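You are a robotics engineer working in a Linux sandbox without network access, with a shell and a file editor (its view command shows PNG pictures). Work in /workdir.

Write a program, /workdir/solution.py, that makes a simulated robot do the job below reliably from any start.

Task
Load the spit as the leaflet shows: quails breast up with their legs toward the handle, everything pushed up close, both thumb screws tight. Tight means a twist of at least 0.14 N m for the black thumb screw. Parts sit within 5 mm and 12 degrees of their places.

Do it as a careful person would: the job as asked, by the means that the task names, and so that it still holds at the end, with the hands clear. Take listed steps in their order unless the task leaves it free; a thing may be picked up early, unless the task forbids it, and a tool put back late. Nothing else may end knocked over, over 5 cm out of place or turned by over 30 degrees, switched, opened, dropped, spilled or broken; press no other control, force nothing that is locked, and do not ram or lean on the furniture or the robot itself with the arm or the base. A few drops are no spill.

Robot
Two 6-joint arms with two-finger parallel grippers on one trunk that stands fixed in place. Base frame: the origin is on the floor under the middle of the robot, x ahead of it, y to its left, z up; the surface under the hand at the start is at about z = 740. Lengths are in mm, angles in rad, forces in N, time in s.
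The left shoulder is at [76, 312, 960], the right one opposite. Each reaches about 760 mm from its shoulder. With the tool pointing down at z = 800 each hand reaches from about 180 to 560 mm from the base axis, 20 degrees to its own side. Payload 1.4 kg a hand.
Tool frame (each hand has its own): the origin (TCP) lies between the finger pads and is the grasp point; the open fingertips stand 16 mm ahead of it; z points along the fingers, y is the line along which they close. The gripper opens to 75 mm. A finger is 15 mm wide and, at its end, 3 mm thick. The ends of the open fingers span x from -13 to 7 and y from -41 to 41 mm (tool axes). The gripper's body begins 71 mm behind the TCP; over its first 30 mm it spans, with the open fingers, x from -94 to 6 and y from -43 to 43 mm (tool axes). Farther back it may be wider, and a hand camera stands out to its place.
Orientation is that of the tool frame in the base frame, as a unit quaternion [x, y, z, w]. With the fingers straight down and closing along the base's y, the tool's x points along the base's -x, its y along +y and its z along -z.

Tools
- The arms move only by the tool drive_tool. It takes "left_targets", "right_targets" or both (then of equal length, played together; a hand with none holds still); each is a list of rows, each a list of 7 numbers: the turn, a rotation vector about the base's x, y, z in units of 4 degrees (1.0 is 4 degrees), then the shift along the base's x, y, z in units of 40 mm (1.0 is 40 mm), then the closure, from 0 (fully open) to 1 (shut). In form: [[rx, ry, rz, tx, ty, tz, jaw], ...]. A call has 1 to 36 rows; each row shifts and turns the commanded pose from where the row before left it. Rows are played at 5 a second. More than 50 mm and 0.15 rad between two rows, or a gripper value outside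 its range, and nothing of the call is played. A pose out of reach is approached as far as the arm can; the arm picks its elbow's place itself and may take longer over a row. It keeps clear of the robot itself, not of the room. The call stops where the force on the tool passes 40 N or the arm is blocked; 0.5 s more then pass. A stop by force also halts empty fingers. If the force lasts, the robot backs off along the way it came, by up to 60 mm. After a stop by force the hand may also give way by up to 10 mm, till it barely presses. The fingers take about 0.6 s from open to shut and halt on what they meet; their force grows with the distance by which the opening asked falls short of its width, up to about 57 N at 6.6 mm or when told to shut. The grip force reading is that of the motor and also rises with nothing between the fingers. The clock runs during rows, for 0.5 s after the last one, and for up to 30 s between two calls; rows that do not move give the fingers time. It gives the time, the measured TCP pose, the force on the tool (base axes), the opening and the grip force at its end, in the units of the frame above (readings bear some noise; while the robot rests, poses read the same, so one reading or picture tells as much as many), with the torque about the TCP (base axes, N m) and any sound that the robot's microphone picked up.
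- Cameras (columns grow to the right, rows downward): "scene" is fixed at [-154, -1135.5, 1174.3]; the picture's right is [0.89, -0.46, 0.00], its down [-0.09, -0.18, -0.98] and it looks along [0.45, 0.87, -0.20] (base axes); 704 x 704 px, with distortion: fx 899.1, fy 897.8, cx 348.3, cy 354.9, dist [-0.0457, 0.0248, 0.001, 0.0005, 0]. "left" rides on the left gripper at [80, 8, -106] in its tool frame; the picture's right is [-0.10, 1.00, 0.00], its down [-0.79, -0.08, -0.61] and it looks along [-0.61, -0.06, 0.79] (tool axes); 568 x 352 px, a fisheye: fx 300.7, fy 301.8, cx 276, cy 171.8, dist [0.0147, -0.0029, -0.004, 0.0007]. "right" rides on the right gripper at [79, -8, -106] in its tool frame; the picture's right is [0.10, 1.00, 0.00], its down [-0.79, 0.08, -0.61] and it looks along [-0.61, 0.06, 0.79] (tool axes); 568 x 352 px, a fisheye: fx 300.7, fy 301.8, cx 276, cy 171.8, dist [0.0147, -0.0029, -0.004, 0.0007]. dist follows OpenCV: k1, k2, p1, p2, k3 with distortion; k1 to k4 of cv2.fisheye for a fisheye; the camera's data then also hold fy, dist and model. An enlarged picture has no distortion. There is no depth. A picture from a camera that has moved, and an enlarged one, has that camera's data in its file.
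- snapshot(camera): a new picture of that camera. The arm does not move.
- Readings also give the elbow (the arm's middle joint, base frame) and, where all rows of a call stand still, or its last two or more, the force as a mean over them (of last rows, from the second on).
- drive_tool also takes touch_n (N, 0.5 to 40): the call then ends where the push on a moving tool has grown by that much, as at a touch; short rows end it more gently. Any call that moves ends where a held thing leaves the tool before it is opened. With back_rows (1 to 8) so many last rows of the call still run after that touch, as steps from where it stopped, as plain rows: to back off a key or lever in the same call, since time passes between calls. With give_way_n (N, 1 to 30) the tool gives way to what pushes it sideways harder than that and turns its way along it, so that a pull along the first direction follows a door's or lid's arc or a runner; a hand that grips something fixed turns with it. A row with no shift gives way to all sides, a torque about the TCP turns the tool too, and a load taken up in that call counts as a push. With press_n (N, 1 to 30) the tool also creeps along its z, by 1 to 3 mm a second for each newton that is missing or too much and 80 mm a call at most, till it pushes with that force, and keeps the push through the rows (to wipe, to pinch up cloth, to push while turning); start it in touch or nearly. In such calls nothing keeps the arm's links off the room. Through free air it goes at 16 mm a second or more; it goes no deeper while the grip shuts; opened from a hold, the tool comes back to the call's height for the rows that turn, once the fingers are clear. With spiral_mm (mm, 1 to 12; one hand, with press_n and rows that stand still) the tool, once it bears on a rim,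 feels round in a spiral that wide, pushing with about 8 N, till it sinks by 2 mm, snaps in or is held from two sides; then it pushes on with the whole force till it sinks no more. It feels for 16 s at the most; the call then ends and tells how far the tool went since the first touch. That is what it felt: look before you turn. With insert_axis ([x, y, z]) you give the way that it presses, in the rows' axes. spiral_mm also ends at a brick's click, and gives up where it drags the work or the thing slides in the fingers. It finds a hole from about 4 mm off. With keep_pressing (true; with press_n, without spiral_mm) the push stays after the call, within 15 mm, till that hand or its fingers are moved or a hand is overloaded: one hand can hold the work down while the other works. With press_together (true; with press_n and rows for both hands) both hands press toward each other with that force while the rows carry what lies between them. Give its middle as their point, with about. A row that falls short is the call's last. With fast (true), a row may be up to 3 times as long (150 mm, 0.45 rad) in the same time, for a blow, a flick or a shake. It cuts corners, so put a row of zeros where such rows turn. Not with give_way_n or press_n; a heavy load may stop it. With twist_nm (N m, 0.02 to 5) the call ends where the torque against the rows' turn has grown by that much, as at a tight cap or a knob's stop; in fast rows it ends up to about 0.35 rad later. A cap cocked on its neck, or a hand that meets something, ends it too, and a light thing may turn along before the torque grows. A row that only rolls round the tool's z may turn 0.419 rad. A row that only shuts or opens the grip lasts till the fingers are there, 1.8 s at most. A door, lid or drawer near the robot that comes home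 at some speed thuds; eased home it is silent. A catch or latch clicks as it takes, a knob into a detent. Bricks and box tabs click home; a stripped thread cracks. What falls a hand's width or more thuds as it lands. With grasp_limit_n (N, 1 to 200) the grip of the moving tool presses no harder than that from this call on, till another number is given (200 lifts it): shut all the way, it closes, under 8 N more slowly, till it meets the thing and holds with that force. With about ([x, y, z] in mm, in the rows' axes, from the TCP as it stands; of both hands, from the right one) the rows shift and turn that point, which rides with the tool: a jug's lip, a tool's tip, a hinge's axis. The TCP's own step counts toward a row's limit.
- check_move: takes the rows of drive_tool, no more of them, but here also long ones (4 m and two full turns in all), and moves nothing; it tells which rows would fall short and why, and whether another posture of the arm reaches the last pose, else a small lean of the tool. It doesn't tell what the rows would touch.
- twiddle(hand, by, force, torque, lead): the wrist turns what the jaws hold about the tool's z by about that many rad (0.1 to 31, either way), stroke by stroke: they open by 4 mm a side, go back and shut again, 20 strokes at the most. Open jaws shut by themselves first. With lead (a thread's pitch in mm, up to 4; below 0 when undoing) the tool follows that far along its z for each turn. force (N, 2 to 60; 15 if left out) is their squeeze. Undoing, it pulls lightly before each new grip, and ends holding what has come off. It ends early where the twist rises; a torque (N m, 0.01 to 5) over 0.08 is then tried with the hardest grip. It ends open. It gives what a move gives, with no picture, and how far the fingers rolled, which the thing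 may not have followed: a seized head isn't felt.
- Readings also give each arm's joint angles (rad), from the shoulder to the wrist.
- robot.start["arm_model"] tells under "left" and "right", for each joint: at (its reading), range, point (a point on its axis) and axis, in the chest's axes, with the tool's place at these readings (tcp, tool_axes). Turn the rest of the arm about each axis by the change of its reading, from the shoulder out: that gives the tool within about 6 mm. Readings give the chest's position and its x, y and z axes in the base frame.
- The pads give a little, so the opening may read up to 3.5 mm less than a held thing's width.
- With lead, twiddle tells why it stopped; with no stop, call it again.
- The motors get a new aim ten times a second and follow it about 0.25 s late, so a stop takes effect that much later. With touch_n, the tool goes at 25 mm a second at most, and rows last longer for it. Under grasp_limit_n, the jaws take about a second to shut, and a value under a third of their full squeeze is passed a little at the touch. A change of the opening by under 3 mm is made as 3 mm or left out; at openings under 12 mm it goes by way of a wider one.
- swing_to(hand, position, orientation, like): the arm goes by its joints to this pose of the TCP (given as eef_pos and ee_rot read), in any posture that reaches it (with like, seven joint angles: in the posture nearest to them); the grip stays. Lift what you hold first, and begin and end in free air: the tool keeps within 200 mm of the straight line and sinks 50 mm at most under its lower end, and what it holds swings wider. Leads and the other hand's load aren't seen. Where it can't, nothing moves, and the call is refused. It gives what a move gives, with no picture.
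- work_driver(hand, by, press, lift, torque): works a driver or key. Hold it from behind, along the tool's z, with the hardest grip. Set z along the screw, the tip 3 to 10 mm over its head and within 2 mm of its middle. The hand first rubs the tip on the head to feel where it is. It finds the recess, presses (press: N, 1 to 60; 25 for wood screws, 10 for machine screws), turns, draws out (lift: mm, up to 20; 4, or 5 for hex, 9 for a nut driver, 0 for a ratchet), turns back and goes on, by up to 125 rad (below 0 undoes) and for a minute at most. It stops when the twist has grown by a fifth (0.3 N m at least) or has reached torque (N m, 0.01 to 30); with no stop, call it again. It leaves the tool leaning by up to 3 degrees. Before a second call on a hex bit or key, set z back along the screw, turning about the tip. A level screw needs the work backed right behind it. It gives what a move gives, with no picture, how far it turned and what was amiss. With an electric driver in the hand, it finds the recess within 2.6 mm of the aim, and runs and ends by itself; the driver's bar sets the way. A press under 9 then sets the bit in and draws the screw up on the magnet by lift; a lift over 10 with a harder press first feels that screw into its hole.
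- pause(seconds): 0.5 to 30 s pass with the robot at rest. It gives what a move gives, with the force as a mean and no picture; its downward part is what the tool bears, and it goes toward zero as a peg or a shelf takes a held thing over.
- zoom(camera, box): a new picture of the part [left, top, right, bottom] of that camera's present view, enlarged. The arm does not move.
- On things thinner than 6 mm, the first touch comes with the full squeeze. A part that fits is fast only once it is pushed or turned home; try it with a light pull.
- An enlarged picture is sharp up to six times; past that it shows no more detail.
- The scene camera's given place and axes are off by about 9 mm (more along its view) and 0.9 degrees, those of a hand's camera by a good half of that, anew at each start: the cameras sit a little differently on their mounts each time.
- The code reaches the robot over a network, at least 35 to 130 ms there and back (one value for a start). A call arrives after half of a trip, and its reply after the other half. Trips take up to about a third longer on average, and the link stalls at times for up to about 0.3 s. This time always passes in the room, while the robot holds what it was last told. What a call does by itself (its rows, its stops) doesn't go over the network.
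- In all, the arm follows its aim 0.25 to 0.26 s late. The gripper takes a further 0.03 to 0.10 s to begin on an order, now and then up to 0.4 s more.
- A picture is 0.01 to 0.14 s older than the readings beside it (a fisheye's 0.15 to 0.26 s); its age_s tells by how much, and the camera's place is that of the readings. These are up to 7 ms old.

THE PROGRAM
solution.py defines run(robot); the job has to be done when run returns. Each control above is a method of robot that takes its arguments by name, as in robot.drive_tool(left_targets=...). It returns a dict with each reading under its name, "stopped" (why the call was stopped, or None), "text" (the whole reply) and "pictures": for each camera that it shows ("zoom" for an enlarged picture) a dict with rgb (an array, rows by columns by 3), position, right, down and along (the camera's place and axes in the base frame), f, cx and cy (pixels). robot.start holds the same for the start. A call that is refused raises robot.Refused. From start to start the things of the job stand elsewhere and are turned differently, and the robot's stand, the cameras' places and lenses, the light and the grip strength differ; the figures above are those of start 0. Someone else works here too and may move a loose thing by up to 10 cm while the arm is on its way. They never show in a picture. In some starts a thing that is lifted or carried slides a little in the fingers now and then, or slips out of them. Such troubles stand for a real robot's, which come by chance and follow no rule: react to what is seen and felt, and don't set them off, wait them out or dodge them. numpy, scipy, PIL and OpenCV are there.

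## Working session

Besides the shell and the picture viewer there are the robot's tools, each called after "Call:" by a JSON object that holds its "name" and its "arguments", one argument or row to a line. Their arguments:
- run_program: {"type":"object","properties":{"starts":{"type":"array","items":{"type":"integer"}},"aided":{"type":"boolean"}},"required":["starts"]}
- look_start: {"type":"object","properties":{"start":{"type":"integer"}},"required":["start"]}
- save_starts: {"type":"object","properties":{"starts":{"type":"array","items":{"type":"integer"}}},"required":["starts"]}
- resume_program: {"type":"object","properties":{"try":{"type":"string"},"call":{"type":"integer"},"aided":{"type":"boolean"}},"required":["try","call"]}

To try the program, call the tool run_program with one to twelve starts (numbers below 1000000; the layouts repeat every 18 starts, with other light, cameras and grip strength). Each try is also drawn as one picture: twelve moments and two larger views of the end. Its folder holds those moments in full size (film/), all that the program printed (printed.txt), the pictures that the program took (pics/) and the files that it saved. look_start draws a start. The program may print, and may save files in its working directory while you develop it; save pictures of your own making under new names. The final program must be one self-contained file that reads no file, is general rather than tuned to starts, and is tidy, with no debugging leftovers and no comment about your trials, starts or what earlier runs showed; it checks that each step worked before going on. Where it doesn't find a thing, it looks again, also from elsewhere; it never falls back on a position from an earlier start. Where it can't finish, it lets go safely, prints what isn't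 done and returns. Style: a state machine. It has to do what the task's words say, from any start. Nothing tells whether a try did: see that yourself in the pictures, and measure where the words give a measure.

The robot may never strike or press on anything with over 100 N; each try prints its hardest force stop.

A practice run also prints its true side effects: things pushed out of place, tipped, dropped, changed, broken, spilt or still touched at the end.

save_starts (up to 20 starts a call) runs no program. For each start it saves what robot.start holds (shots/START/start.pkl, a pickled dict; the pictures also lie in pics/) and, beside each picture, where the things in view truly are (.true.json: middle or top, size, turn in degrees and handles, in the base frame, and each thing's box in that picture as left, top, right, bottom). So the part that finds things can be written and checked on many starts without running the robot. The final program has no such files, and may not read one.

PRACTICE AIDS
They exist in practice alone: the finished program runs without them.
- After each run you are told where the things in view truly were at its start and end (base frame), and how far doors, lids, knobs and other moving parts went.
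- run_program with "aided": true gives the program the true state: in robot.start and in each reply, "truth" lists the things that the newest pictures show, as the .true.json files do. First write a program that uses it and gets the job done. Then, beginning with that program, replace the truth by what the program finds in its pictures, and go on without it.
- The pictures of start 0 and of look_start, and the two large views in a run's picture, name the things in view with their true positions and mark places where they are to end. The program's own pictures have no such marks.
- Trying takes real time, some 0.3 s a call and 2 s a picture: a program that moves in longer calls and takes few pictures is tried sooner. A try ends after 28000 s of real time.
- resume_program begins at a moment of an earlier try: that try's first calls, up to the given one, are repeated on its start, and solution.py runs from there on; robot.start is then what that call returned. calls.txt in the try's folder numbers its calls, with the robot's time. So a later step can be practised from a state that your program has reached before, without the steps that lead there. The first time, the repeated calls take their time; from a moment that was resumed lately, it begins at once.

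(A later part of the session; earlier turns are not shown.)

```bash
cd /workdir && grep -n "STATE" runs/047_start8/log.txt | tail -22; ./L 047 8 1080 1700 190 | grep -v "CHECK\|rod_error" | awk '!/stroke/ || NR%1==0' | cut -c1-170 | tail -120
```

```text
635:1246 STATE advance end fork
640:1255 STATE push end fork
645:1270 STATE inspect end fork
653:1278 STATE clear handle
655:1278 STATE fetch handle
669:1327 STATE mount handle
675:1339 STATE advance handle
679:1348 STATE inspect handle
685:1356 STATE review screw
699:1376 STATE fetch screw
706:1394 STATE set_screw screw
719:1427 STATE turn_screw screw
760:1603 STATE close_up screw
766:1625 STATE turn_screw screw
800:1738 STATE fetch screw
826:1818 STATE set_screw screw
838:1846 STATE turn_screw screw
880:2011 STATE close_up screw
886:2034 STATE turn_screw screw
903:2080 STATE close_up screw
910:2105 STATE turn_screw screw
949:2246 STATE recover screw
1261   settle miss 2.9 r[0.1 0.0 0.0] d[2.9 0.1 0.4] push_home
1268   slide right 21.7/25.0 r[-1.0 -0.1 -0.9] d[1.2 -1.6 -0.3] 0.0
1270 STATE inspect end fork
1277   fit_on_rod end fork 0.66 [536.4 -26.0 818.3] y89.3 r[0.2 -0.1 -0.4] d[-6.6 -0.1 -0.2] TRUE [540, -10, 824] y90 t0
1277   fit_on_rod quail 0.51 [537.4 30.5 816.1] y-89.1 r[-0.6 0.1 1.2] d[1.9 1.1 -1.3] TRUE [540, 31, 824] y-90 t0
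1277   on rod quail [311.5 0.8 -2.7] x[57.3 1.2 -0.1] z[0.1 -0.6 57.3] roll 1 TRUE [540, 31, 824] y-90 t0
1277   on rod end fork [367.9 0.1 -0.2] x[-57.3 0.4 0.1] z[0.1 0.2 57.3] roll 0 TRUE [540, -10, 824] y90 t0
1278 STATE clear handle
1278 STATE fetch handle
1286   observe handle 0.78 [513.8 -45.8 756.0] y45.1 r[-0.3 -0.2 -0.1] d[-1.8 -0.1 2.7] TRUE [518, -45, 753] y45 t0
1286   best_mount inf handle [513.8 -45.8 754.4]
1286   transfer right c2.0 [-44.0 0.6 10.6] x[-44.6 -2.2 -35.9] z[35.9 -2.7 -44.6] to [470.0 -200.0 753.3] x[0.0 57.3 0.0] z[0.0 0.0 57.3] 1.4s
1290   take handle 0.87 [510.4 -45.1 754.0] y45.3 r[0.4 0.1 0.3] d[-1.9 3.0 -0.3] TRUE [518, -45, 753] y45 t0
1295   took right handle 25.8 [-44.0 0.6 10.6] x[-44.6 -2.2 -35.9] z[35.9 -2.7 -44.6]
1303   slide right 6.7/9.0 r[0.0 -0.2 -0.0] d[2.2 -0.3 0.0] 25.8
1303   let_go handle [542.8 -63.2 -64.0] x[-57.3 -0.2 -0.3] z[-0.3 -0.2 57.3]
1313   observe handle 0.69 [472.0 -197.3 755.8] y90.6 r[-0.5 -0.0 0.6] d[2.9 0.2 2.5] TRUE [476, -196, 753] y91 t0
1313   best_mount 0.1 handle [472.0 -197.3 754.3]
1317   take handle 0.83 [473.4 -195.8 755.2] y90.6 r[0.4 -0.3 -0.0] d[1.5 -1.4 0.8] TRUE [476, -196, 753] y91 t0
1323   took right handle 26.3 [8.0 0.0 9.0] x[-57.3 0.0 0.0] z[0.0 0.0 -57.3]
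1326   check_hold handle 0.76 [470.4 -198.4 780.1] y90.7 r[-0.2 1.3 0.2] d[-2.1 1.2 0.6] TRUE [474, -197, 777] y91 t0
1327 STATE mount handle
1331   check_hold handle 0.75 [536.9 -166.5 816.5] y-90.4 r[1.0 0.1 0.1] d[0.1 0.2 -0.2] TRUE [541, -167, 815] y-90 t1
1336   slide right 38.6/32.0 r[0.6 -0.3 0.4] d[0.8 -0.0 4.3] 26.3
1339   slide right 40.3/41.2 r[0.1 -0.1 -0.0] d[0.7 -0.0 1.8] 26.3
1339 STATE advance handle
1345   slide right 3.1/6.7 r[-0.7 -0.0 -0.1] d[-0.3 -0.5 3.1] 26.3
1345   let_go handle [428.4 -0.2 3.0] x[57.3 -0.1 0.7] z[-0.7 -0.0 57.3]
1348 STATE inspect handle
1355   fit_on_rod handle 0.72 [536.3 -89.3 818.7] y-90.6 r[0.4 0.7 -0.3] d[2.5 0.3 0.5] TRUE [540, -90, 819] y-90 t1
1355   on rod handle [431.3 0.3 0.5] x[57.3 -0.3 -0.7] z[0.7 -0.4 57.3] roll 0 TRUE [540, -90, 819] y-90 t1
1356 STATE review screw
1363   fit_on_rod quail 0.63 [536.9 31.6 819.2] y-89.9 r[0.2 -0.3 0.3] d[-1.1 0.5 1.8] TRUE [540, 31, 824] y-90 t0
1363   on rod quail [310.4 0.3 0.3] x[57.3 0.3 0.4] z[-0.3 -0.8 57.3] roll 1 TRUE [540, 31, 824] y-90 t0
1369   fit_on_rod quail 0.72 [538.5 139.8 820.8] y-89.9 r[-0.0 -0.6 0.4] d[-0.5 1.7 2.9] TRUE [542, 139, 824] y-90 t0
1369   on rod quail [202.2 1.4 1.4] x[57.3 0.4 0.6] z[-0.6 -0.9 57.3] roll 1 TRUE [542, 139, 824] y-90 t0
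1375   fit_on_rod quail 0.74 [537.0 247.3 820.5] y-90.0 r[1.5 -0.5 0.2] d[-0.8 -0.9 2.1] TRUE [541, 247, 824] y-90 t0
1375   on rod quail [94.6 -0.7 0.6] x[57.3 0.2 0.5] z[-0.5 -0.8 57.3] roll 1 TRUE [541, 247, 824] y-90 t0
1376 STATE fetch screw
1382   observe screw 0.86 [420.9 298.8 751.7] y83.7 r[-0.1 -2.5 0.9] d[1.4 -0.1 -1.9] TRUE [425, 310, 753] y173 t90
1382   best_mount 1.0 screw [420.9 298.8 751.7]
1386   take screw 0.86 [422.3 298.4 751.8] y83.7 r[-0.0 0.0 0.0] d[-0.3 -1.4 0.1] TRUE [425, 310, 753] y173 t90
1390   took left screw 23.5 [-5.0 0.0 9.8] x[51.1 0.0 26.0] z[26.0 0.0 -51.1]
1393   check_hold screw 0.62 [421.1 296.9 775.6] y83.4 r[-0.0 0.8 -0.3] d[-2.3 -0.3 0.5] TRUE [425, 310, 774] y173 t90
1394 STATE set_screw screw
1394   azimuth (np.float64(0.2775808232235696), np.float64(0.5890486225480862))
1403   find_boss end fork 0.64 [538.1 305.8 817.9] y-89.8 r[-1.2 -0.0 -0.3] d[-0.6 0.3 -2.3] TRUE [541, 287, 824] y-90 t0
1403   boss [538.2 305.7 838.9] tip [535.7 304.7 853.8] tool [529.0 299.8 890.1]
1404   check_hold screw 0.73 [536.2 305.6 887.8] y157.2 r[-0.1 0.1 -0.4] d[-0.0 -0.7 -0.5] TRUE [539, 302, 875] y-106 t1
1410   settle miss 1.1 r[0.2 0.1 0.5] d[0.2 0.2 -1.9] insert
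1416   slide left 4.7/8.5 r[-0.2 -0.4 -0.1] d[0.9 0.2 -0.1] 23.5
1421   slide left 2.9/4.3 r[0.3 -0.3 0.0] d[-0.6 0.1 1.2] 23.5
1423   check_hold screw 0.60 [538.4 305.9 870.7] y-13.0 r[0.0 -0.4 -0.1] d[-1.0 -0.0 0.3] TRUE [542, 305, 857] y-100 t4
1423   find_boss end fork 0.65 [537.1 304.1 820.0] y-89.2 r[0.1 -0.1 0.3] d[1.1 -0.7 -0.1] TRUE [540, 286, 826] y-89 t4
1423   boss [536.7 304.0 841.0] tip [538.7 305.8 836.7] tool [531.5 300.2 871.8]
1423   let_go screw [35.8 0.5 50.4] x[0.4 0.4 -57.3] z[32.0 -47.5 -0.1]
1427 STATE turn_screw screw
1437   measure_screw screw 0.82 [538.0 303.9 870.1] y178.0 r[-0.0 -1.0 -0.8] d[0.5 1.3 1.4] TRUE [540, 304, 857] y-100 t0
1437   measure_screw end fork 0.74 [537.8 303.9 818.6] y-89.6 r[-1.1 -0.2 -0.1] d[1.3 -0.1 -1.5] TRUE [540, 286, 824] y-89 t0
1437   sunk 3.5 [538.0 303.9 870.1] x[-0.9 0.0 -57.3] z[-47.7 -31.7 0.7] [537.8 303.9 818.6] x[0.4 -57.3 -0.2] z[0.2 -0.2 57.3] TRUE [540, 304, 857] y-100 t0
1437   swing left [-10.9 0.0 1.6] x[8.6 -0.0 56.7] z[56.7 0.0 -8.6] (np.float64(-5.497787143782138), np.float64(-8.246680715673207)) 0.5s
1446   stroke r[-0.0 -0.7 -156.8] d[1.9 6.0 -0.1] [-3.0 -3.0 4.0] 23.8 None
1450   stroke r[-0.0 -0.1 -157.0] d[2.1 6.1 -1.6] [-7.0 -1.0 9.0] 24.1 None
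1454   stroke r[-0.4 0.0 -156.9] d[2.5 6.9 -1.6] [-7.0 -2.0 5.0] 23.8 None
1462   stroke r[-0.2 -0.3 -157.5] d[2.7 6.7 -1.2] [-5.0 -2.0 4.0] 23.8 None
1470   stroke r[0.2 -0.6 -156.8] d[3.6 6.9 -0.1] [-6.0 -2.0 6.0] 23.8 None
1478   stroke r[0.4 0.4 -156.9] d[-0.7 4.5 -1.0] [-6.0 -1.0 4.0] 23.8 None
1485   stroke r[-0.1 0.3 -157.2] d[2.0 6.4 -1.5] [-8.0 -3.0 5.0] 24.1 None
1493   stroke r[-0.3 -0.5 -157.2] d[2.6 8.7 -0.1] [-6.0 -6.0 8.0] 23.8 None
1500   stroke r[0.3 -0.2 -157.1] d[2.3 6.6 0.4] [-4.0 -3.0 6.0] 23.5 None
1508   stroke r[0.2 -0.5 -157.3] d[2.6 7.2 1.9] [-6.0 -5.0 7.0] 23.8 None
1514   settle miss 1.6 r[0.0 0.2 -0.1] d[-0.0 1.5 -0.5] turn_knob
1516   stroke r[-0.5 -0.7 -156.7] d[2.3 5.2 1.0] [-8.0 -7.0 6.0] 23.8 None
1522   stroke r[-0.3 0.1 -157.4] d[2.1 6.9 -1.5] [-3.0 -6.0 6.0] 24.1 None
1528   settle miss 2.7 r[-0.6 0.4 -0.1] d[-2.4 -0.3 -0.6] turn_knob
1530   stroke r[-0.5 -0.7 -156.9] d[5.2 7.6 0.3] [-3.0 -9.0 7.0] 23.8 None
1538   stroke r[0.5 -0.0 -156.6] d[2.6 6.3 0.8] [-7.0 -2.0 19.0] 23.8 None
1544   settle miss 1.8 r[-0.2 0.4 0.3] d[-1.5 0.7 0.6] turn_knob
1546 !! drive_tool {'stopped': 'stopped in row 5 (left hand): the torque grew by the amount asked; the commanded pose is now the measured one'}
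1546   stroke r[-0.2 -0.4 -15.6] d[2.9 0.7 -1.8] [-1.0 0.0 -5.0] 23.5 stopped in row 5 (left hand): the torque grew by the amount asked; the commanded pose is now the mea
1555   stroke r[-0.0 -0.5 -44.9] d[3.2 1.7 -0.5] [4.0 1.0 28.0] 23.2 None
1561 !! drive_tool {'stopped': 'stopped in row 5 (left hand): the torque grew by the amount asked; the commanded pose is now the measured one'}
1561   stroke r[-0.7 0.0 -15.7] d[2.2 1.8 0.2] [0.0 -2.0 5.0] 23.5 stopped in row 5 (left hand): the torque grew by the amount asked; the commanded pose is now the measur
1568   settle miss 1.8 r[-0.5 -0.4 -0.6] d[0.7 -0.9 2.3] turn_knob
1570   stroke r[0.4 -0.7 -43.0] d[1.6 1.5 0.8] [1.0 7.0 34.0] 23.5 None
1575 !! drive_tool {'stopped': 'stopped in row 5 (left hand): the torque grew by the amount asked; the commanded pose is now the measured one'}
1575   stroke r[-0.3 -0.8 -15.0] d[2.7 1.8 0.4] [0.0 -4.0 3.0] 23.5 stopped in row 5 (left hand): the torque grew by the amount asked; the commanded pose is now the measu
1581 !! drive_tool {'stopped': 'stopped in row 7 (left hand): the torque grew by the amount asked; the commanded pose is now the measured one'}
1581   stroke r[-0.2 -0.6 -12.9] d[1.0 0.7 -1.2] [3.0 1.0 8.0] 23.5 stopped in row 7 (left hand): the torque grew by the amount asked; the commanded pose is now the measu
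1594   measure_screw screw 0.81 [538.3 304.7 866.8] y175.0 r[-0.0 0.1 0.0] d[-1.4 -0.6 -0.7] TRUE [540, 304, 852] y-104 t0
1594   measure_screw end fork 0.71 [538.1 305.2 820.8] y-91.7 r[0.9 -0.2 -2.1] d[-1.3 0.3 2.2] TRUE [539, 286, 824] y-94 t0
1594   sunk 9.0 [538.3 304.7 866.8] x[-0.8 0.1 -57.3] z[-47.7 -31.8 0.6] [538.1 305.2 820.8] x[-1.7 -57.3 -0.1] z[-0.6 -0.1 57.3] TRUE [540, 304, 852] y-104 t0
1602   fit_on_rod handle 0.68 [536.4 -96.5 818.4] y-89.5 r[0.1 0.8 0.8] d[7.1 0.4 0.2] TRUE [540, -96, 819] y-89 t2
1602   on rod handle [438.4 0.4 0.2] x[57.3 0.8 -0.8] z[0.8 -0.1 57.3] roll 0 TRUE [540, -96, 819] y-89 t2
1603 STATE close_up screw
1603   swing left [-10.9 0.0 1.6] x[8.6 -0.0 56.7] z[56.7 0.0 -8.6] (np.float64(-5.497787143782138), np.float64(-8.246680715673207)) 0.7s
1610   stroke r[-0.7 -0.2 157.5] d[-1.0 -4.7 2.0] [-2.0 -2.0 -5.0] 23.8 None
1612   best_reach right [56.7 -9.1 11.2] x[-0.0 -49.1 -29.5] z[-12.5 28.7 -48.0] from 446 to 421 goal 421 0.0s
1623   slide right 21.5/25.4 r[-0.8 -0.3 -0.2] d[1.3 -1.0 0.7] 0.0
1625 STATE turn_screw screw
1636   measure_screw screw 0.79 [537.8 305.4 866.5] y-150.3 r[-0.0 -0.3 0.4] d[0.7 3.3 2.8] TRUE [540, 304, 852] y53 t0
1636   measure_screw end fork 0.78 [537.7 305.8 819.7] y-89.3 r[-0.9 0.2 2.5] d[4.3 -0.3 -1.1] TRUE [541, 287, 824] y-88 t0
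1636   sunk 8.2 [537.8 305.4 866.5] x[-0.8 -0.5 -57.3] z[-47.7 -31.8 0.9] [537.7 305.8 819.7] x[0.7 -57.3 -0.3] z[0.2 -0.3 57.3] TRUE [540, 304, 852] y53 t0
1636   swing left [-10.9 0.0 1.6] x[8.6 -0.0 56.7] z[56.7 0.0 -8.6] (np.float64(-5.497787143782138), np.float64(-8.246680715673207)) 0.5s
1643   settle miss 2.1 r[-0.1 0.3 -0.1] d[-1.9 -0.4 -1.6] turn_knob
1645   stroke r[0.4 -0.4 -155.4] d[0.6 5.6 -0.8] [-1.0 -4.0 31.0] 23.5 None
1651   settle miss 2.0 r[-0.2 -0.6 -0.3] d[1.4 0.8 -0.4] turn_knob
1653   stroke r[1.1 -0.4 -156.3] d[-0.2 4.3 1.7] [-3.0 -5.0 15.0] 23.8 None
1661 !! drive_tool {'stopped': 'stopped in row 11 (left hand): the torque grew by the amount asked; the commanded pose is now the measured one'}
1661   stroke r[-0.3 -0.1 -48.3] d[0.6 -0.8 0.9] [-1.0 -2.0 -5.0] 23.5 stopped in row 11 (left hand): the torque grew by the amount asked; the commanded pose is now the m
1668   settle miss 1.7 r[-0.7 -0.1 -0.3] d[1.1 0.3 0.5] turn_knob
1670   stroke r[0.6 -0.8 -43.2] d[-0.0 -0.9 -0.5] [2.0 13.0 37.0] 23.5 None
1675 !! drive_tool {'stopped': 'stopped in row 5 (left hand): the torque grew by the amount asked; the commanded pose is now the measured one'}
1675   stroke r[-0.4 -1.0 -14.8] d[2.8 0.7 -1.9] [0.0 0.0 -3.0] 23.5 stopped in row 5 (left hand): the torque grew by the amount asked; the commanded pose is now the meas
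1684 !! drive_tool {'stopped': 'stopped in row 19 (left hand): the held thing left the tool; the commanded pose is now the measured one'}
1684   stroke r[0.4 -3.2 -45.7] d[10.7 -2.1 1.0] [1.0 5.0 -5.0] 0.0 stopped in row 19 (left hand): the held thing left the tool; the commanded pose is now the measured on
1691   settle miss 2.1 r[0.3 0.2 0.0] d[-1.9 0.7 1.5] turn_knob
1693 !! drive_tool {'stopped': 'stopped in row 12 (left hand): the torque grew by the amount asked; the commanded pose is now the measured one'}
1693   stroke r[-0.1 -1.0 -50.6] d[3.5 0.1 -0.9] [4.0 -2.0 -5.0] 23.8 stopped in row 12 (left hand): the torque grew by the amount asked; the commanded pose is now the me
1700   settle miss 2.8 r[0.3 0.5 -0.2] d[-2.4 1.1 -0.7] turn_knob
```

```bash
cd /workdir && ./L 047 8 1700 2400 190 | grep -v "CHECK\|rod_error\|!! drive" | sed 's/stopped in row \([0-9]*\) ([a-z]* hand): \(.\{18\}\).*/STOP \1 \2/' | cut -c1-165 | awk '$1>=1815 || /stroke|sunk|on rod/'
```

```text
1702   stroke r[-0.3 -0.9 -42.9] d[2.8 0.3 -0.1] [1.0 -2.0 39.0] 23.2 None
1707   stroke r[-0.2 -0.9 -14.7] d[2.6 -0.2 -0.4] [-1.0 -1.0 -3.0] 23.5 STOP 5 the torque grew by
1715   stroke r[-0.5 -0.6 -19.4] d[3.1 1.1 0.9] [-2.0 -2.0 6.0] 23.5 STOP 10 the torque grew by
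1728   sunk 9.0 [538.5 304.6 867.2] x[-1.0 0.4 -57.3] z[-47.7 -31.8 0.6] [538.3 305.1 821.2] x[-1.0 -57.3 -0.2] z[-0.5 -0.2 57.3] TRUE [540, 304, 852] y-104 t0
1737   on rod handle [433.2 0.4 0.3] x[57.3 0.9 -0.7] z[0.6 1.1 57.3] roll -1 TRUE [540, -90, 819] y-89 t1
1817   check_hold screw 0.52 [430.3 84.3 773.1] y-89.6 r[0.0 0.0 -0.9] d[-1.5 -0.1 0.3] TRUE [431, 69, 770] y179 t90
1817   check_hold screw 0.78 [428.0 84.6 775.3] y-89.1 r[0.1 -17.0 -0.3] d[-2.0 -2.3 2.1] TRUE [431, 69, 770] y179 t90
1818 STATE set_screw screw
1818   azimuth (np.float64(0.2536398315045891), np.float64(-0.7853981633974483))
1827   find_boss end fork 0.32 [534.9 -25.8 819.2] y89.5 r[0.6 -0.0 0.2] d[0.2 1.5 0.8] TRUE [540, -11, 824] y90 t0
1827   boss [535.2 -25.9 840.2] tip [537.6 -27.1 853.8] tool [532.3 -23.8 891.1]
1828   check_hold screw 0.64 [537.6 -27.1 887.8] y-174.4 r[-0.1 -0.1 0.2] d[0.0 0.0 0.0] TRUE [543, -31, 874] y114 t6
1834   settle miss 1.1 r[-0.3 -0.1 -0.3] d[-0.4 -0.8 0.0] insert
1840   slide left 8.1/8.5 r[-0.2 0.2 -0.3] d[-0.0 -1.0 -0.1] 23.8
1842   check_hold screw 0.73 [535.3 -27.2 869.0] y-72.3 r[-0.0 0.8 0.1] d[0.0 0.1 -0.3] TRUE [542, -31, 857] y115 t4
1842   find_boss end fork 0.59 [534.8 -26.9 818.4] y88.7 r[0.3 -0.0 -0.6] d[-0.9 1.6 0.0] TRUE [540, -11, 826] y90 t4
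1842   boss [535.0 -27.0 839.4] tip [535.5 -27.7 835.0] tool [529.8 -23.6 872.3]
1842   let_go screw [368.9 -1.0 50.4] x[1.1 0.3 -57.3] z[-40.5 -40.5 -1.0]
1846 STATE turn_screw screw
1856   measure_screw screw 0.88 [537.9 -30.0 867.8] y-163.1 r[0.0 -1.5 0.6] d[2.4 0.3 -3.3] TRUE [540, -29, 857] y115 t0
1856   measure_screw end fork 0.80 [537.6 -30.0 816.6] y90.0 r[-0.4 0.2 0.8] d[-4.0 -1.2 -1.7] TRUE [540, -11, 824] y90 t0
1856   sunk 3.8 [537.9 -30.0 867.8] x[-1.1 -0.3 -57.3] z[-40.4 40.7 0.5] [537.6 -30.0 816.6] x[-0.0 57.3 0.2] z[-0.2 -0.2 57.3] TRUE [540, -29, 857] y115 t0
1856   swing right [-8.4 0.0 7.1] x[36.9 -0.0 43.8] z[43.8 0.0 -36.9] (np.float64(-4.71238898038469), np.float64(-6.872233929727672)) 0.3s
1863   settle miss 3.3 r[0.2 -0.8 -0.1] d[2.8 0.7 4.7] turn_knob
1865   stroke r[-0.5 0.2 -123.0] d[-7.4 9.1 -1.5] [2.0 0.0 5.0] 24.1 None
1873   stroke r[-1.4 -0.7 -123.7] d[-6.3 8.4 -1.4] [-3.0 2.0 6.0] 24.1 None
1877   stroke r[-0.1 -0.2 -124.0] d[-3.7 5.4 0.0] [6.0 -4.0 4.0] 23.8 None
1884   stroke r[-0.6 -0.9 -124.1] d[-3.8 6.1 -1.1] [2.0 -4.0 6.0] 23.8 None
1889   stroke r[-0.3 -0.3 -124.1] d[-4.7 9.3 -0.4] [0.0 1.0 10.0] 23.8 None
1894   stroke r[-0.1 -0.3 -123.6] d[-4.7 9.8 -0.5] [5.0 0.0 5.0] 23.8 None
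1898   stroke r[-0.8 -0.4 -123.7] d[-4.9 9.4 -0.9] [4.0 1.0 11.0] 23.8 None
1902   stroke r[0.1 -0.5 -124.0] d[-4.4 5.5 -0.5] [2.0 -1.0 7.0] 23.5 None
1907   stroke r[-0.0 -0.5 -123.7] d[-5.6 8.7 0.3] [3.0 -1.0 8.0] 23.5 None
1913   stroke r[-1.0 -0.9 -122.3] d[-7.3 9.5 -0.4] [4.0 1.0 8.0] 23.8 None
1919   settle miss 2.4 r[0.1 0.4 -0.1] d[2.0 0.0 -4.5] turn_knob
1921   stroke r[-1.3 -0.4 -123.9] d[-6.3 10.0 0.7] [4.0 0.0 5.0] 23.8 None
1929   stroke r[-0.8 -0.5 -122.7] d[-7.0 7.5 -1.6] [4.0 -1.0 8.0] 23.8 None
1935   stroke r[-0.6 -0.5 -123.4] d[-4.5 6.9 0.4] [-2.0 4.0 8.0] 23.5 None
1941   stroke r[-0.4 -0.6 -123.9] d[-6.0 9.1 -0.7] [4.0 3.0 8.0] 23.8 None
1948   stroke r[0.9 0.1 -123.6] d[-7.9 7.5 -1.4] [0.0 1.0 7.0] 23.5 None
1954   settle miss 1.7 r[-0.8 0.0 0.4] d[-0.3 -0.8 0.5] turn_knob
1956   stroke r[-0.2 -1.0 -123.8] d[-5.8 11.6 0.4] [2.0 3.0 2.0] 23.5 None
1962   settle miss 2.4 r[0.2 -0.3 0.2] d[2.0 0.9 3.1] turn_knob
1964   stroke r[-0.2 0.4 -123.8] d[-5.2 6.0 -1.2] [-2.0 0.0 8.0] 23.5 None
1970   settle miss 1.9 r[-0.7 0.2 0.3] d[-0.6 -1.1 -1.9] turn_knob
1972   stroke r[-1.6 -1.4 -122.6] d[-4.1 10.3 0.8] [4.0 -4.0 52.0] 23.8 None
1977   stroke r[-0.2 -1.8 -28.6] d[-3.8 -2.0 0.7] [-1.0 -13.0 -2.0] 23.5 STOP 8 the torque grew by
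1983   stroke r[0.0 -0.4 -29.8] d[-2.7 -0.2 -0.4] [2.0 5.0 22.0] 23.5 STOP 13 the torque grew by
1991   stroke r[0.4 -0.9 -9.9] d[-1.4 -2.6 -0.0] [-3.0 1.0 16.0] 24.1 STOP 6 the torque grew by
2004   measure_screw screw 0.79 [536.8 -34.0 866.1] y-171.6 r[0.0 -0.3 0.2] d[-2.9 3.6 -2.1] TRUE [540, -33, 852] y110 t0
2004   measure_screw end fork 0.73 [537.1 -34.1 819.5] y87.0 r[-0.0 0.2 -3.1] d[-4.2 0.5 2.9] TRUE [541, -16, 824] y86 t0
2004   sunk 8.4 [536.8 -34.0 866.1] x[-1.4 -0.2 -57.3] z[-40.4 40.7 0.8] [537.1 -34.1 819.5] x[3.0 57.2 0.0] z[-0.2 -0.0 57.3] TRUE [540, -33, 852] y110 t0
2010   fit_on_rod handle 0.68 [536.1 -95.8 818.4] y-91.5 r[-0.4 0.9 -1.2] d[4.5 0.1 0.2] TRUE [540, -95, 819] y-91 t2
2010   on rod handle [437.8 0.1 0.2] x[57.3 -1.2 -0.9] z[1.0 0.4 57.3] roll -0 TRUE [540, -95, 819] y-91 t2
2011 STATE close_up screw
2011   swing right [-8.4 0.0 7.1] x[36.9 -0.0 43.8] z[43.8 0.0 -36.9] (np.float64(-4.71238898038469), np.float64(-6.872233929727672)) 0.4s
2016   stroke r[0.3 0.8 122.9] d[4.6 -14.3 -0.9] [-5.0 -2.0 -7.0] 23.5 None
2018   best_reach right [56.7 -9.1 11.2] x[-0.0 -49.1 -29.5] z[-12.5 28.7 -48.0] from 446 to 421 goal 421 0.0s
2032   slide right 21.0/24.8 r[-0.6 0.1 -0.2] d[-1.2 -1.3 -0.2] 0.0
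2034 STATE turn_screw screw
2044   measure_screw screw 0.91 [537.5 -29.4 864.6] y-155.2 r[0.0 0.6 -0.4] d[1.8 -0.5 -0.4] TRUE [540, -28, 852] y-137 t0
2044   measure_screw end fork 0.72 [537.3 -29.4 819.1] y89.7 r[-0.5 0.1 2.8] d[0.2 -0.2 -0.5] TRUE [540, -11, 824] y90 t0
2044   sunk 9.5 [537.5 -29.4 864.6] x[-0.7 -0.3 -57.3] z[-40.4 40.7 0.3] [537.3 -29.4 819.1] x[0.3 57.3 -0.1] z[-0.7 0.1 57.3] TRUE [540, -28, 852] y-137 t0
2044   swing right [-8.4 0.0 7.1] x[36.9 -0.0 43.8] z[43.8 0.0 -36.9] (np.float64(-4.71238898038469), np.float64(-6.872233929727672)) 0.3s
2053   stroke r[-1.0 -0.1 -116.0] d[-5.7 7.4 -1.4] [-1.0 12.0 -4.0] 23.5 STOP 23 the torque grew by
2060   stroke r[0.4 -0.4 -10.5] d[-2.6 -3.2 -0.7] [0.0 -2.0 8.0] 24.1 STOP 6 the torque grew by
2073   measure_screw screw 0.72 [536.2 -31.8 866.3] y-168.8 r[0.0 -0.1 -0.2] d[-2.0 2.6 -0.8] TRUE [540, -31, 852] y110 t0
2073   measure_screw end fork 0.73 [536.3 -32.1 820.2] y86.5 r[0.2 0.2 -3.2] d[-2.7 1.0 1.1] TRUE [541, -14, 824] y87 t0
2073   sunk 8.9 [536.2 -31.8 866.3] x[-0.6 -0.1 -57.3] z[-40.4 40.7 0.3] [536.3 -32.1 820.2] x[3.5 57.2 -0.2] z[-0.5 0.2 57.3] TRUE [540, -31, 852] y110 t0
2079   fit_on_rod handle 0.74 [536.1 -94.3 818.5] y-91.2 r[1.4 0.5 -0.9] d[11.4 0.1 0.3] TRUE [539, -93, 819] y-91 t1
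2079   on rod handle [436.2 0.1 0.3] x[57.3 -0.9 -0.5] z[0.5 -1.4 57.3] roll 1 TRUE [539, -93, 819] y-91 t1
2080 STATE close_up screw
2080   swing right [-8.4 0.0 7.1] x[36.9 -0.0 43.8] z[43.8 0.0 -36.9] (np.float64(-4.71238898038469), np.float64(-6.872233929727672)) 0.3s
2087   settle miss 1.5 r[-0.4 -0.1 -0.1] d[-0.4 -1.3 1.5] turn_knob
2089   stroke r[-0.4 1.1 123.1] d[5.6 -12.7 -1.0] [-5.0 -5.0 -7.0] 23.5 None
2091   best_reach right [56.7 -9.1 11.2] x[-0.0 -49.1 -29.5] z[-12.5 28.7 -48.0] from 444 to 421 goal 421 0.0s
2103   slide right 19.2/23.2 r[-1.0 -0.2 -0.5] d[1.1 -0.9 -0.2] 0.0
2105 STATE turn_screw screw
2115   measure_screw screw 0.77 [537.6 -29.2 865.8] y-177.3 r[-0.0 -0.3 0.2] d[0.8 -0.4 -1.6] TRUE [540, -28, 852] y-138 t0
2115   measure_screw end fork 0.77 [537.4 -29.2 820.3] y89.4 r[-0.2 -0.1 2.8] d[-0.5 -1.1 0.1] TRUE [540, -11, 824] y90 t0
2115   sunk 9.5 [537.6 -29.2 865.8] x[-0.9 -0.0 -57.3] z[-40.4 40.7 0.6] [537.4 -29.2 820.3] x[0.6 57.3 -0.2] z[-0.7 0.2 57.3] TRUE [540, -28, 852] y-138 t0
2115   swing right [-8.4 0.0 7.1] x[36.9 -0.0 43.8] z[43.8 0.0 -36.9] (np.float64(-4.71238898038469), np.float64(-6.872233929727672)) 0.3s
2123   stroke r[-2.3 -0.8 -115.6] d[-5.6 5.1 -1.4] [0.0 10.0 1.0] 23.5 STOP 23 the torque grew by
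2130   stroke r[-0.5 -0.6 -44.5] d[-3.5 0.6 1.4] [1.0 6.0 39.0] 24.1 None
2137   stroke r[-0.2 -1.5 -31.1] d[-3.2 -2.5 0.4] [-4.0 -5.0 -2.0] 23.8 STOP 8 the torque grew by
2143   stroke r[0.5 -0.8 -28.2] d[-2.9 -1.2 0.0] [-3.0 6.0 11.0] 23.5 STOP 12 the torque grew by
2150   stroke r[-0.5 -0.6 -44.0] d[-4.5 -1.7 0.5] [-8.0 10.0 41.0] 24.1 None
2158   stroke r[0.9 -1.0 -27.5] d[-3.0 -1.6 -1.5] [1.0 8.0 6.0] 23.5 STOP 7 the torque grew by
2164   stroke r[-0.2 -0.3 -45.0] d[-3.3 -0.1 1.7] [-3.0 4.0 23.0] 23.8 None
2170   stroke r[-0.1 -1.6 -6.2] d[-1.3 -2.5 0.5] [6.0 -7.0 -4.0] 23.8 STOP 4 the torque grew by
2177   stroke r[0.2 -0.9 -44.5] d[-2.8 -0.3 0.6] [-3.0 5.0 25.0] 23.8 None
2182   stroke r[-0.7 -1.5 -28.7] d[-3.0 -4.2 1.3] [6.0 -11.0 -2.0] 23.5 STOP 8 the torque grew by
2188   stroke r[-0.1 -0.4 -27.0] d[-2.5 -3.0 -1.0] [4.0 1.0 7.0] 23.5 STOP 12 the torque grew by
2193   stroke r[-0.1 -0.4 -45.4] d[-0.6 -0.2 0.3] [-7.0 2.0 25.0] 23.8 None
2197   stroke r[-0.5 -2.0 -28.5] d[-2.0 -3.3 1.0] [3.0 -10.0 -6.0] 23.8 STOP 8 the torque grew by
2204   stroke r[-0.4 -1.1 -30.4] d[-3.0 -3.0 -0.2] [-3.0 9.0 13.0] 23.5 STOP 13 the torque grew by
2210   stroke r[0.1 -0.6 -45.3] d[-1.5 1.5 1.7] [-3.0 7.0 26.0] 23.8 None
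2214   stroke r[-0.0 -0.6 -5.7] d[-0.8 -3.2 1.3] [4.0 -8.0 -5.0] 24.1 STOP 4 the torque grew by
2220   stroke r[0.4 -1.2 -46.4] d[-2.0 0.1 0.6] [-5.0 8.0 22.0] 23.8 None
2225   stroke r[0.1 -1.8 -7.0] d[-2.6 -1.2 0.2] [4.0 -7.0 -4.0] 23.8 STOP 4 the torque grew by
2232   stroke r[0.8 -0.8 -8.0] d[-1.6 -1.1 -0.3] [5.0 -2.0 7.0] 23.8 STOP 5 the torque grew by
2245   measure_screw screw 0.38 [536.4 -35.2 860.7] y-62.8 r[-0.0 0.8 -0.6] d[3.7 5.0 -3.5] TRUE [540, -38, 852] y110 t0
2245 TROUBLE Missing the screw does not stand in its boss ['_run_module_as_main', '_run_code', '<module>', 'turn_screw', 'measure_screw']
2246 STATE recover screw
2256   observe screw 0.10 [550.2 -25.6 779.3] y167.2 r[6.9 -1.1 0.8] d[-5.3 -11.5 -6.3] TRUE [540, -38, 852] y110 t0
2256 TROUBLE Missing the screw is not where it was ['_run_module_as_main', '_run_code', '<module>', 'recover', 'observe']
2346 SPENT 7302 330.035395044 {'swing_to': array([37.0, 34.7, 31.2]), 'pause': array([369.0, 577.3, 114564.1]), 'snapshot': array([73.0, 114.4, 0.0]), 'drive_tool': 
```

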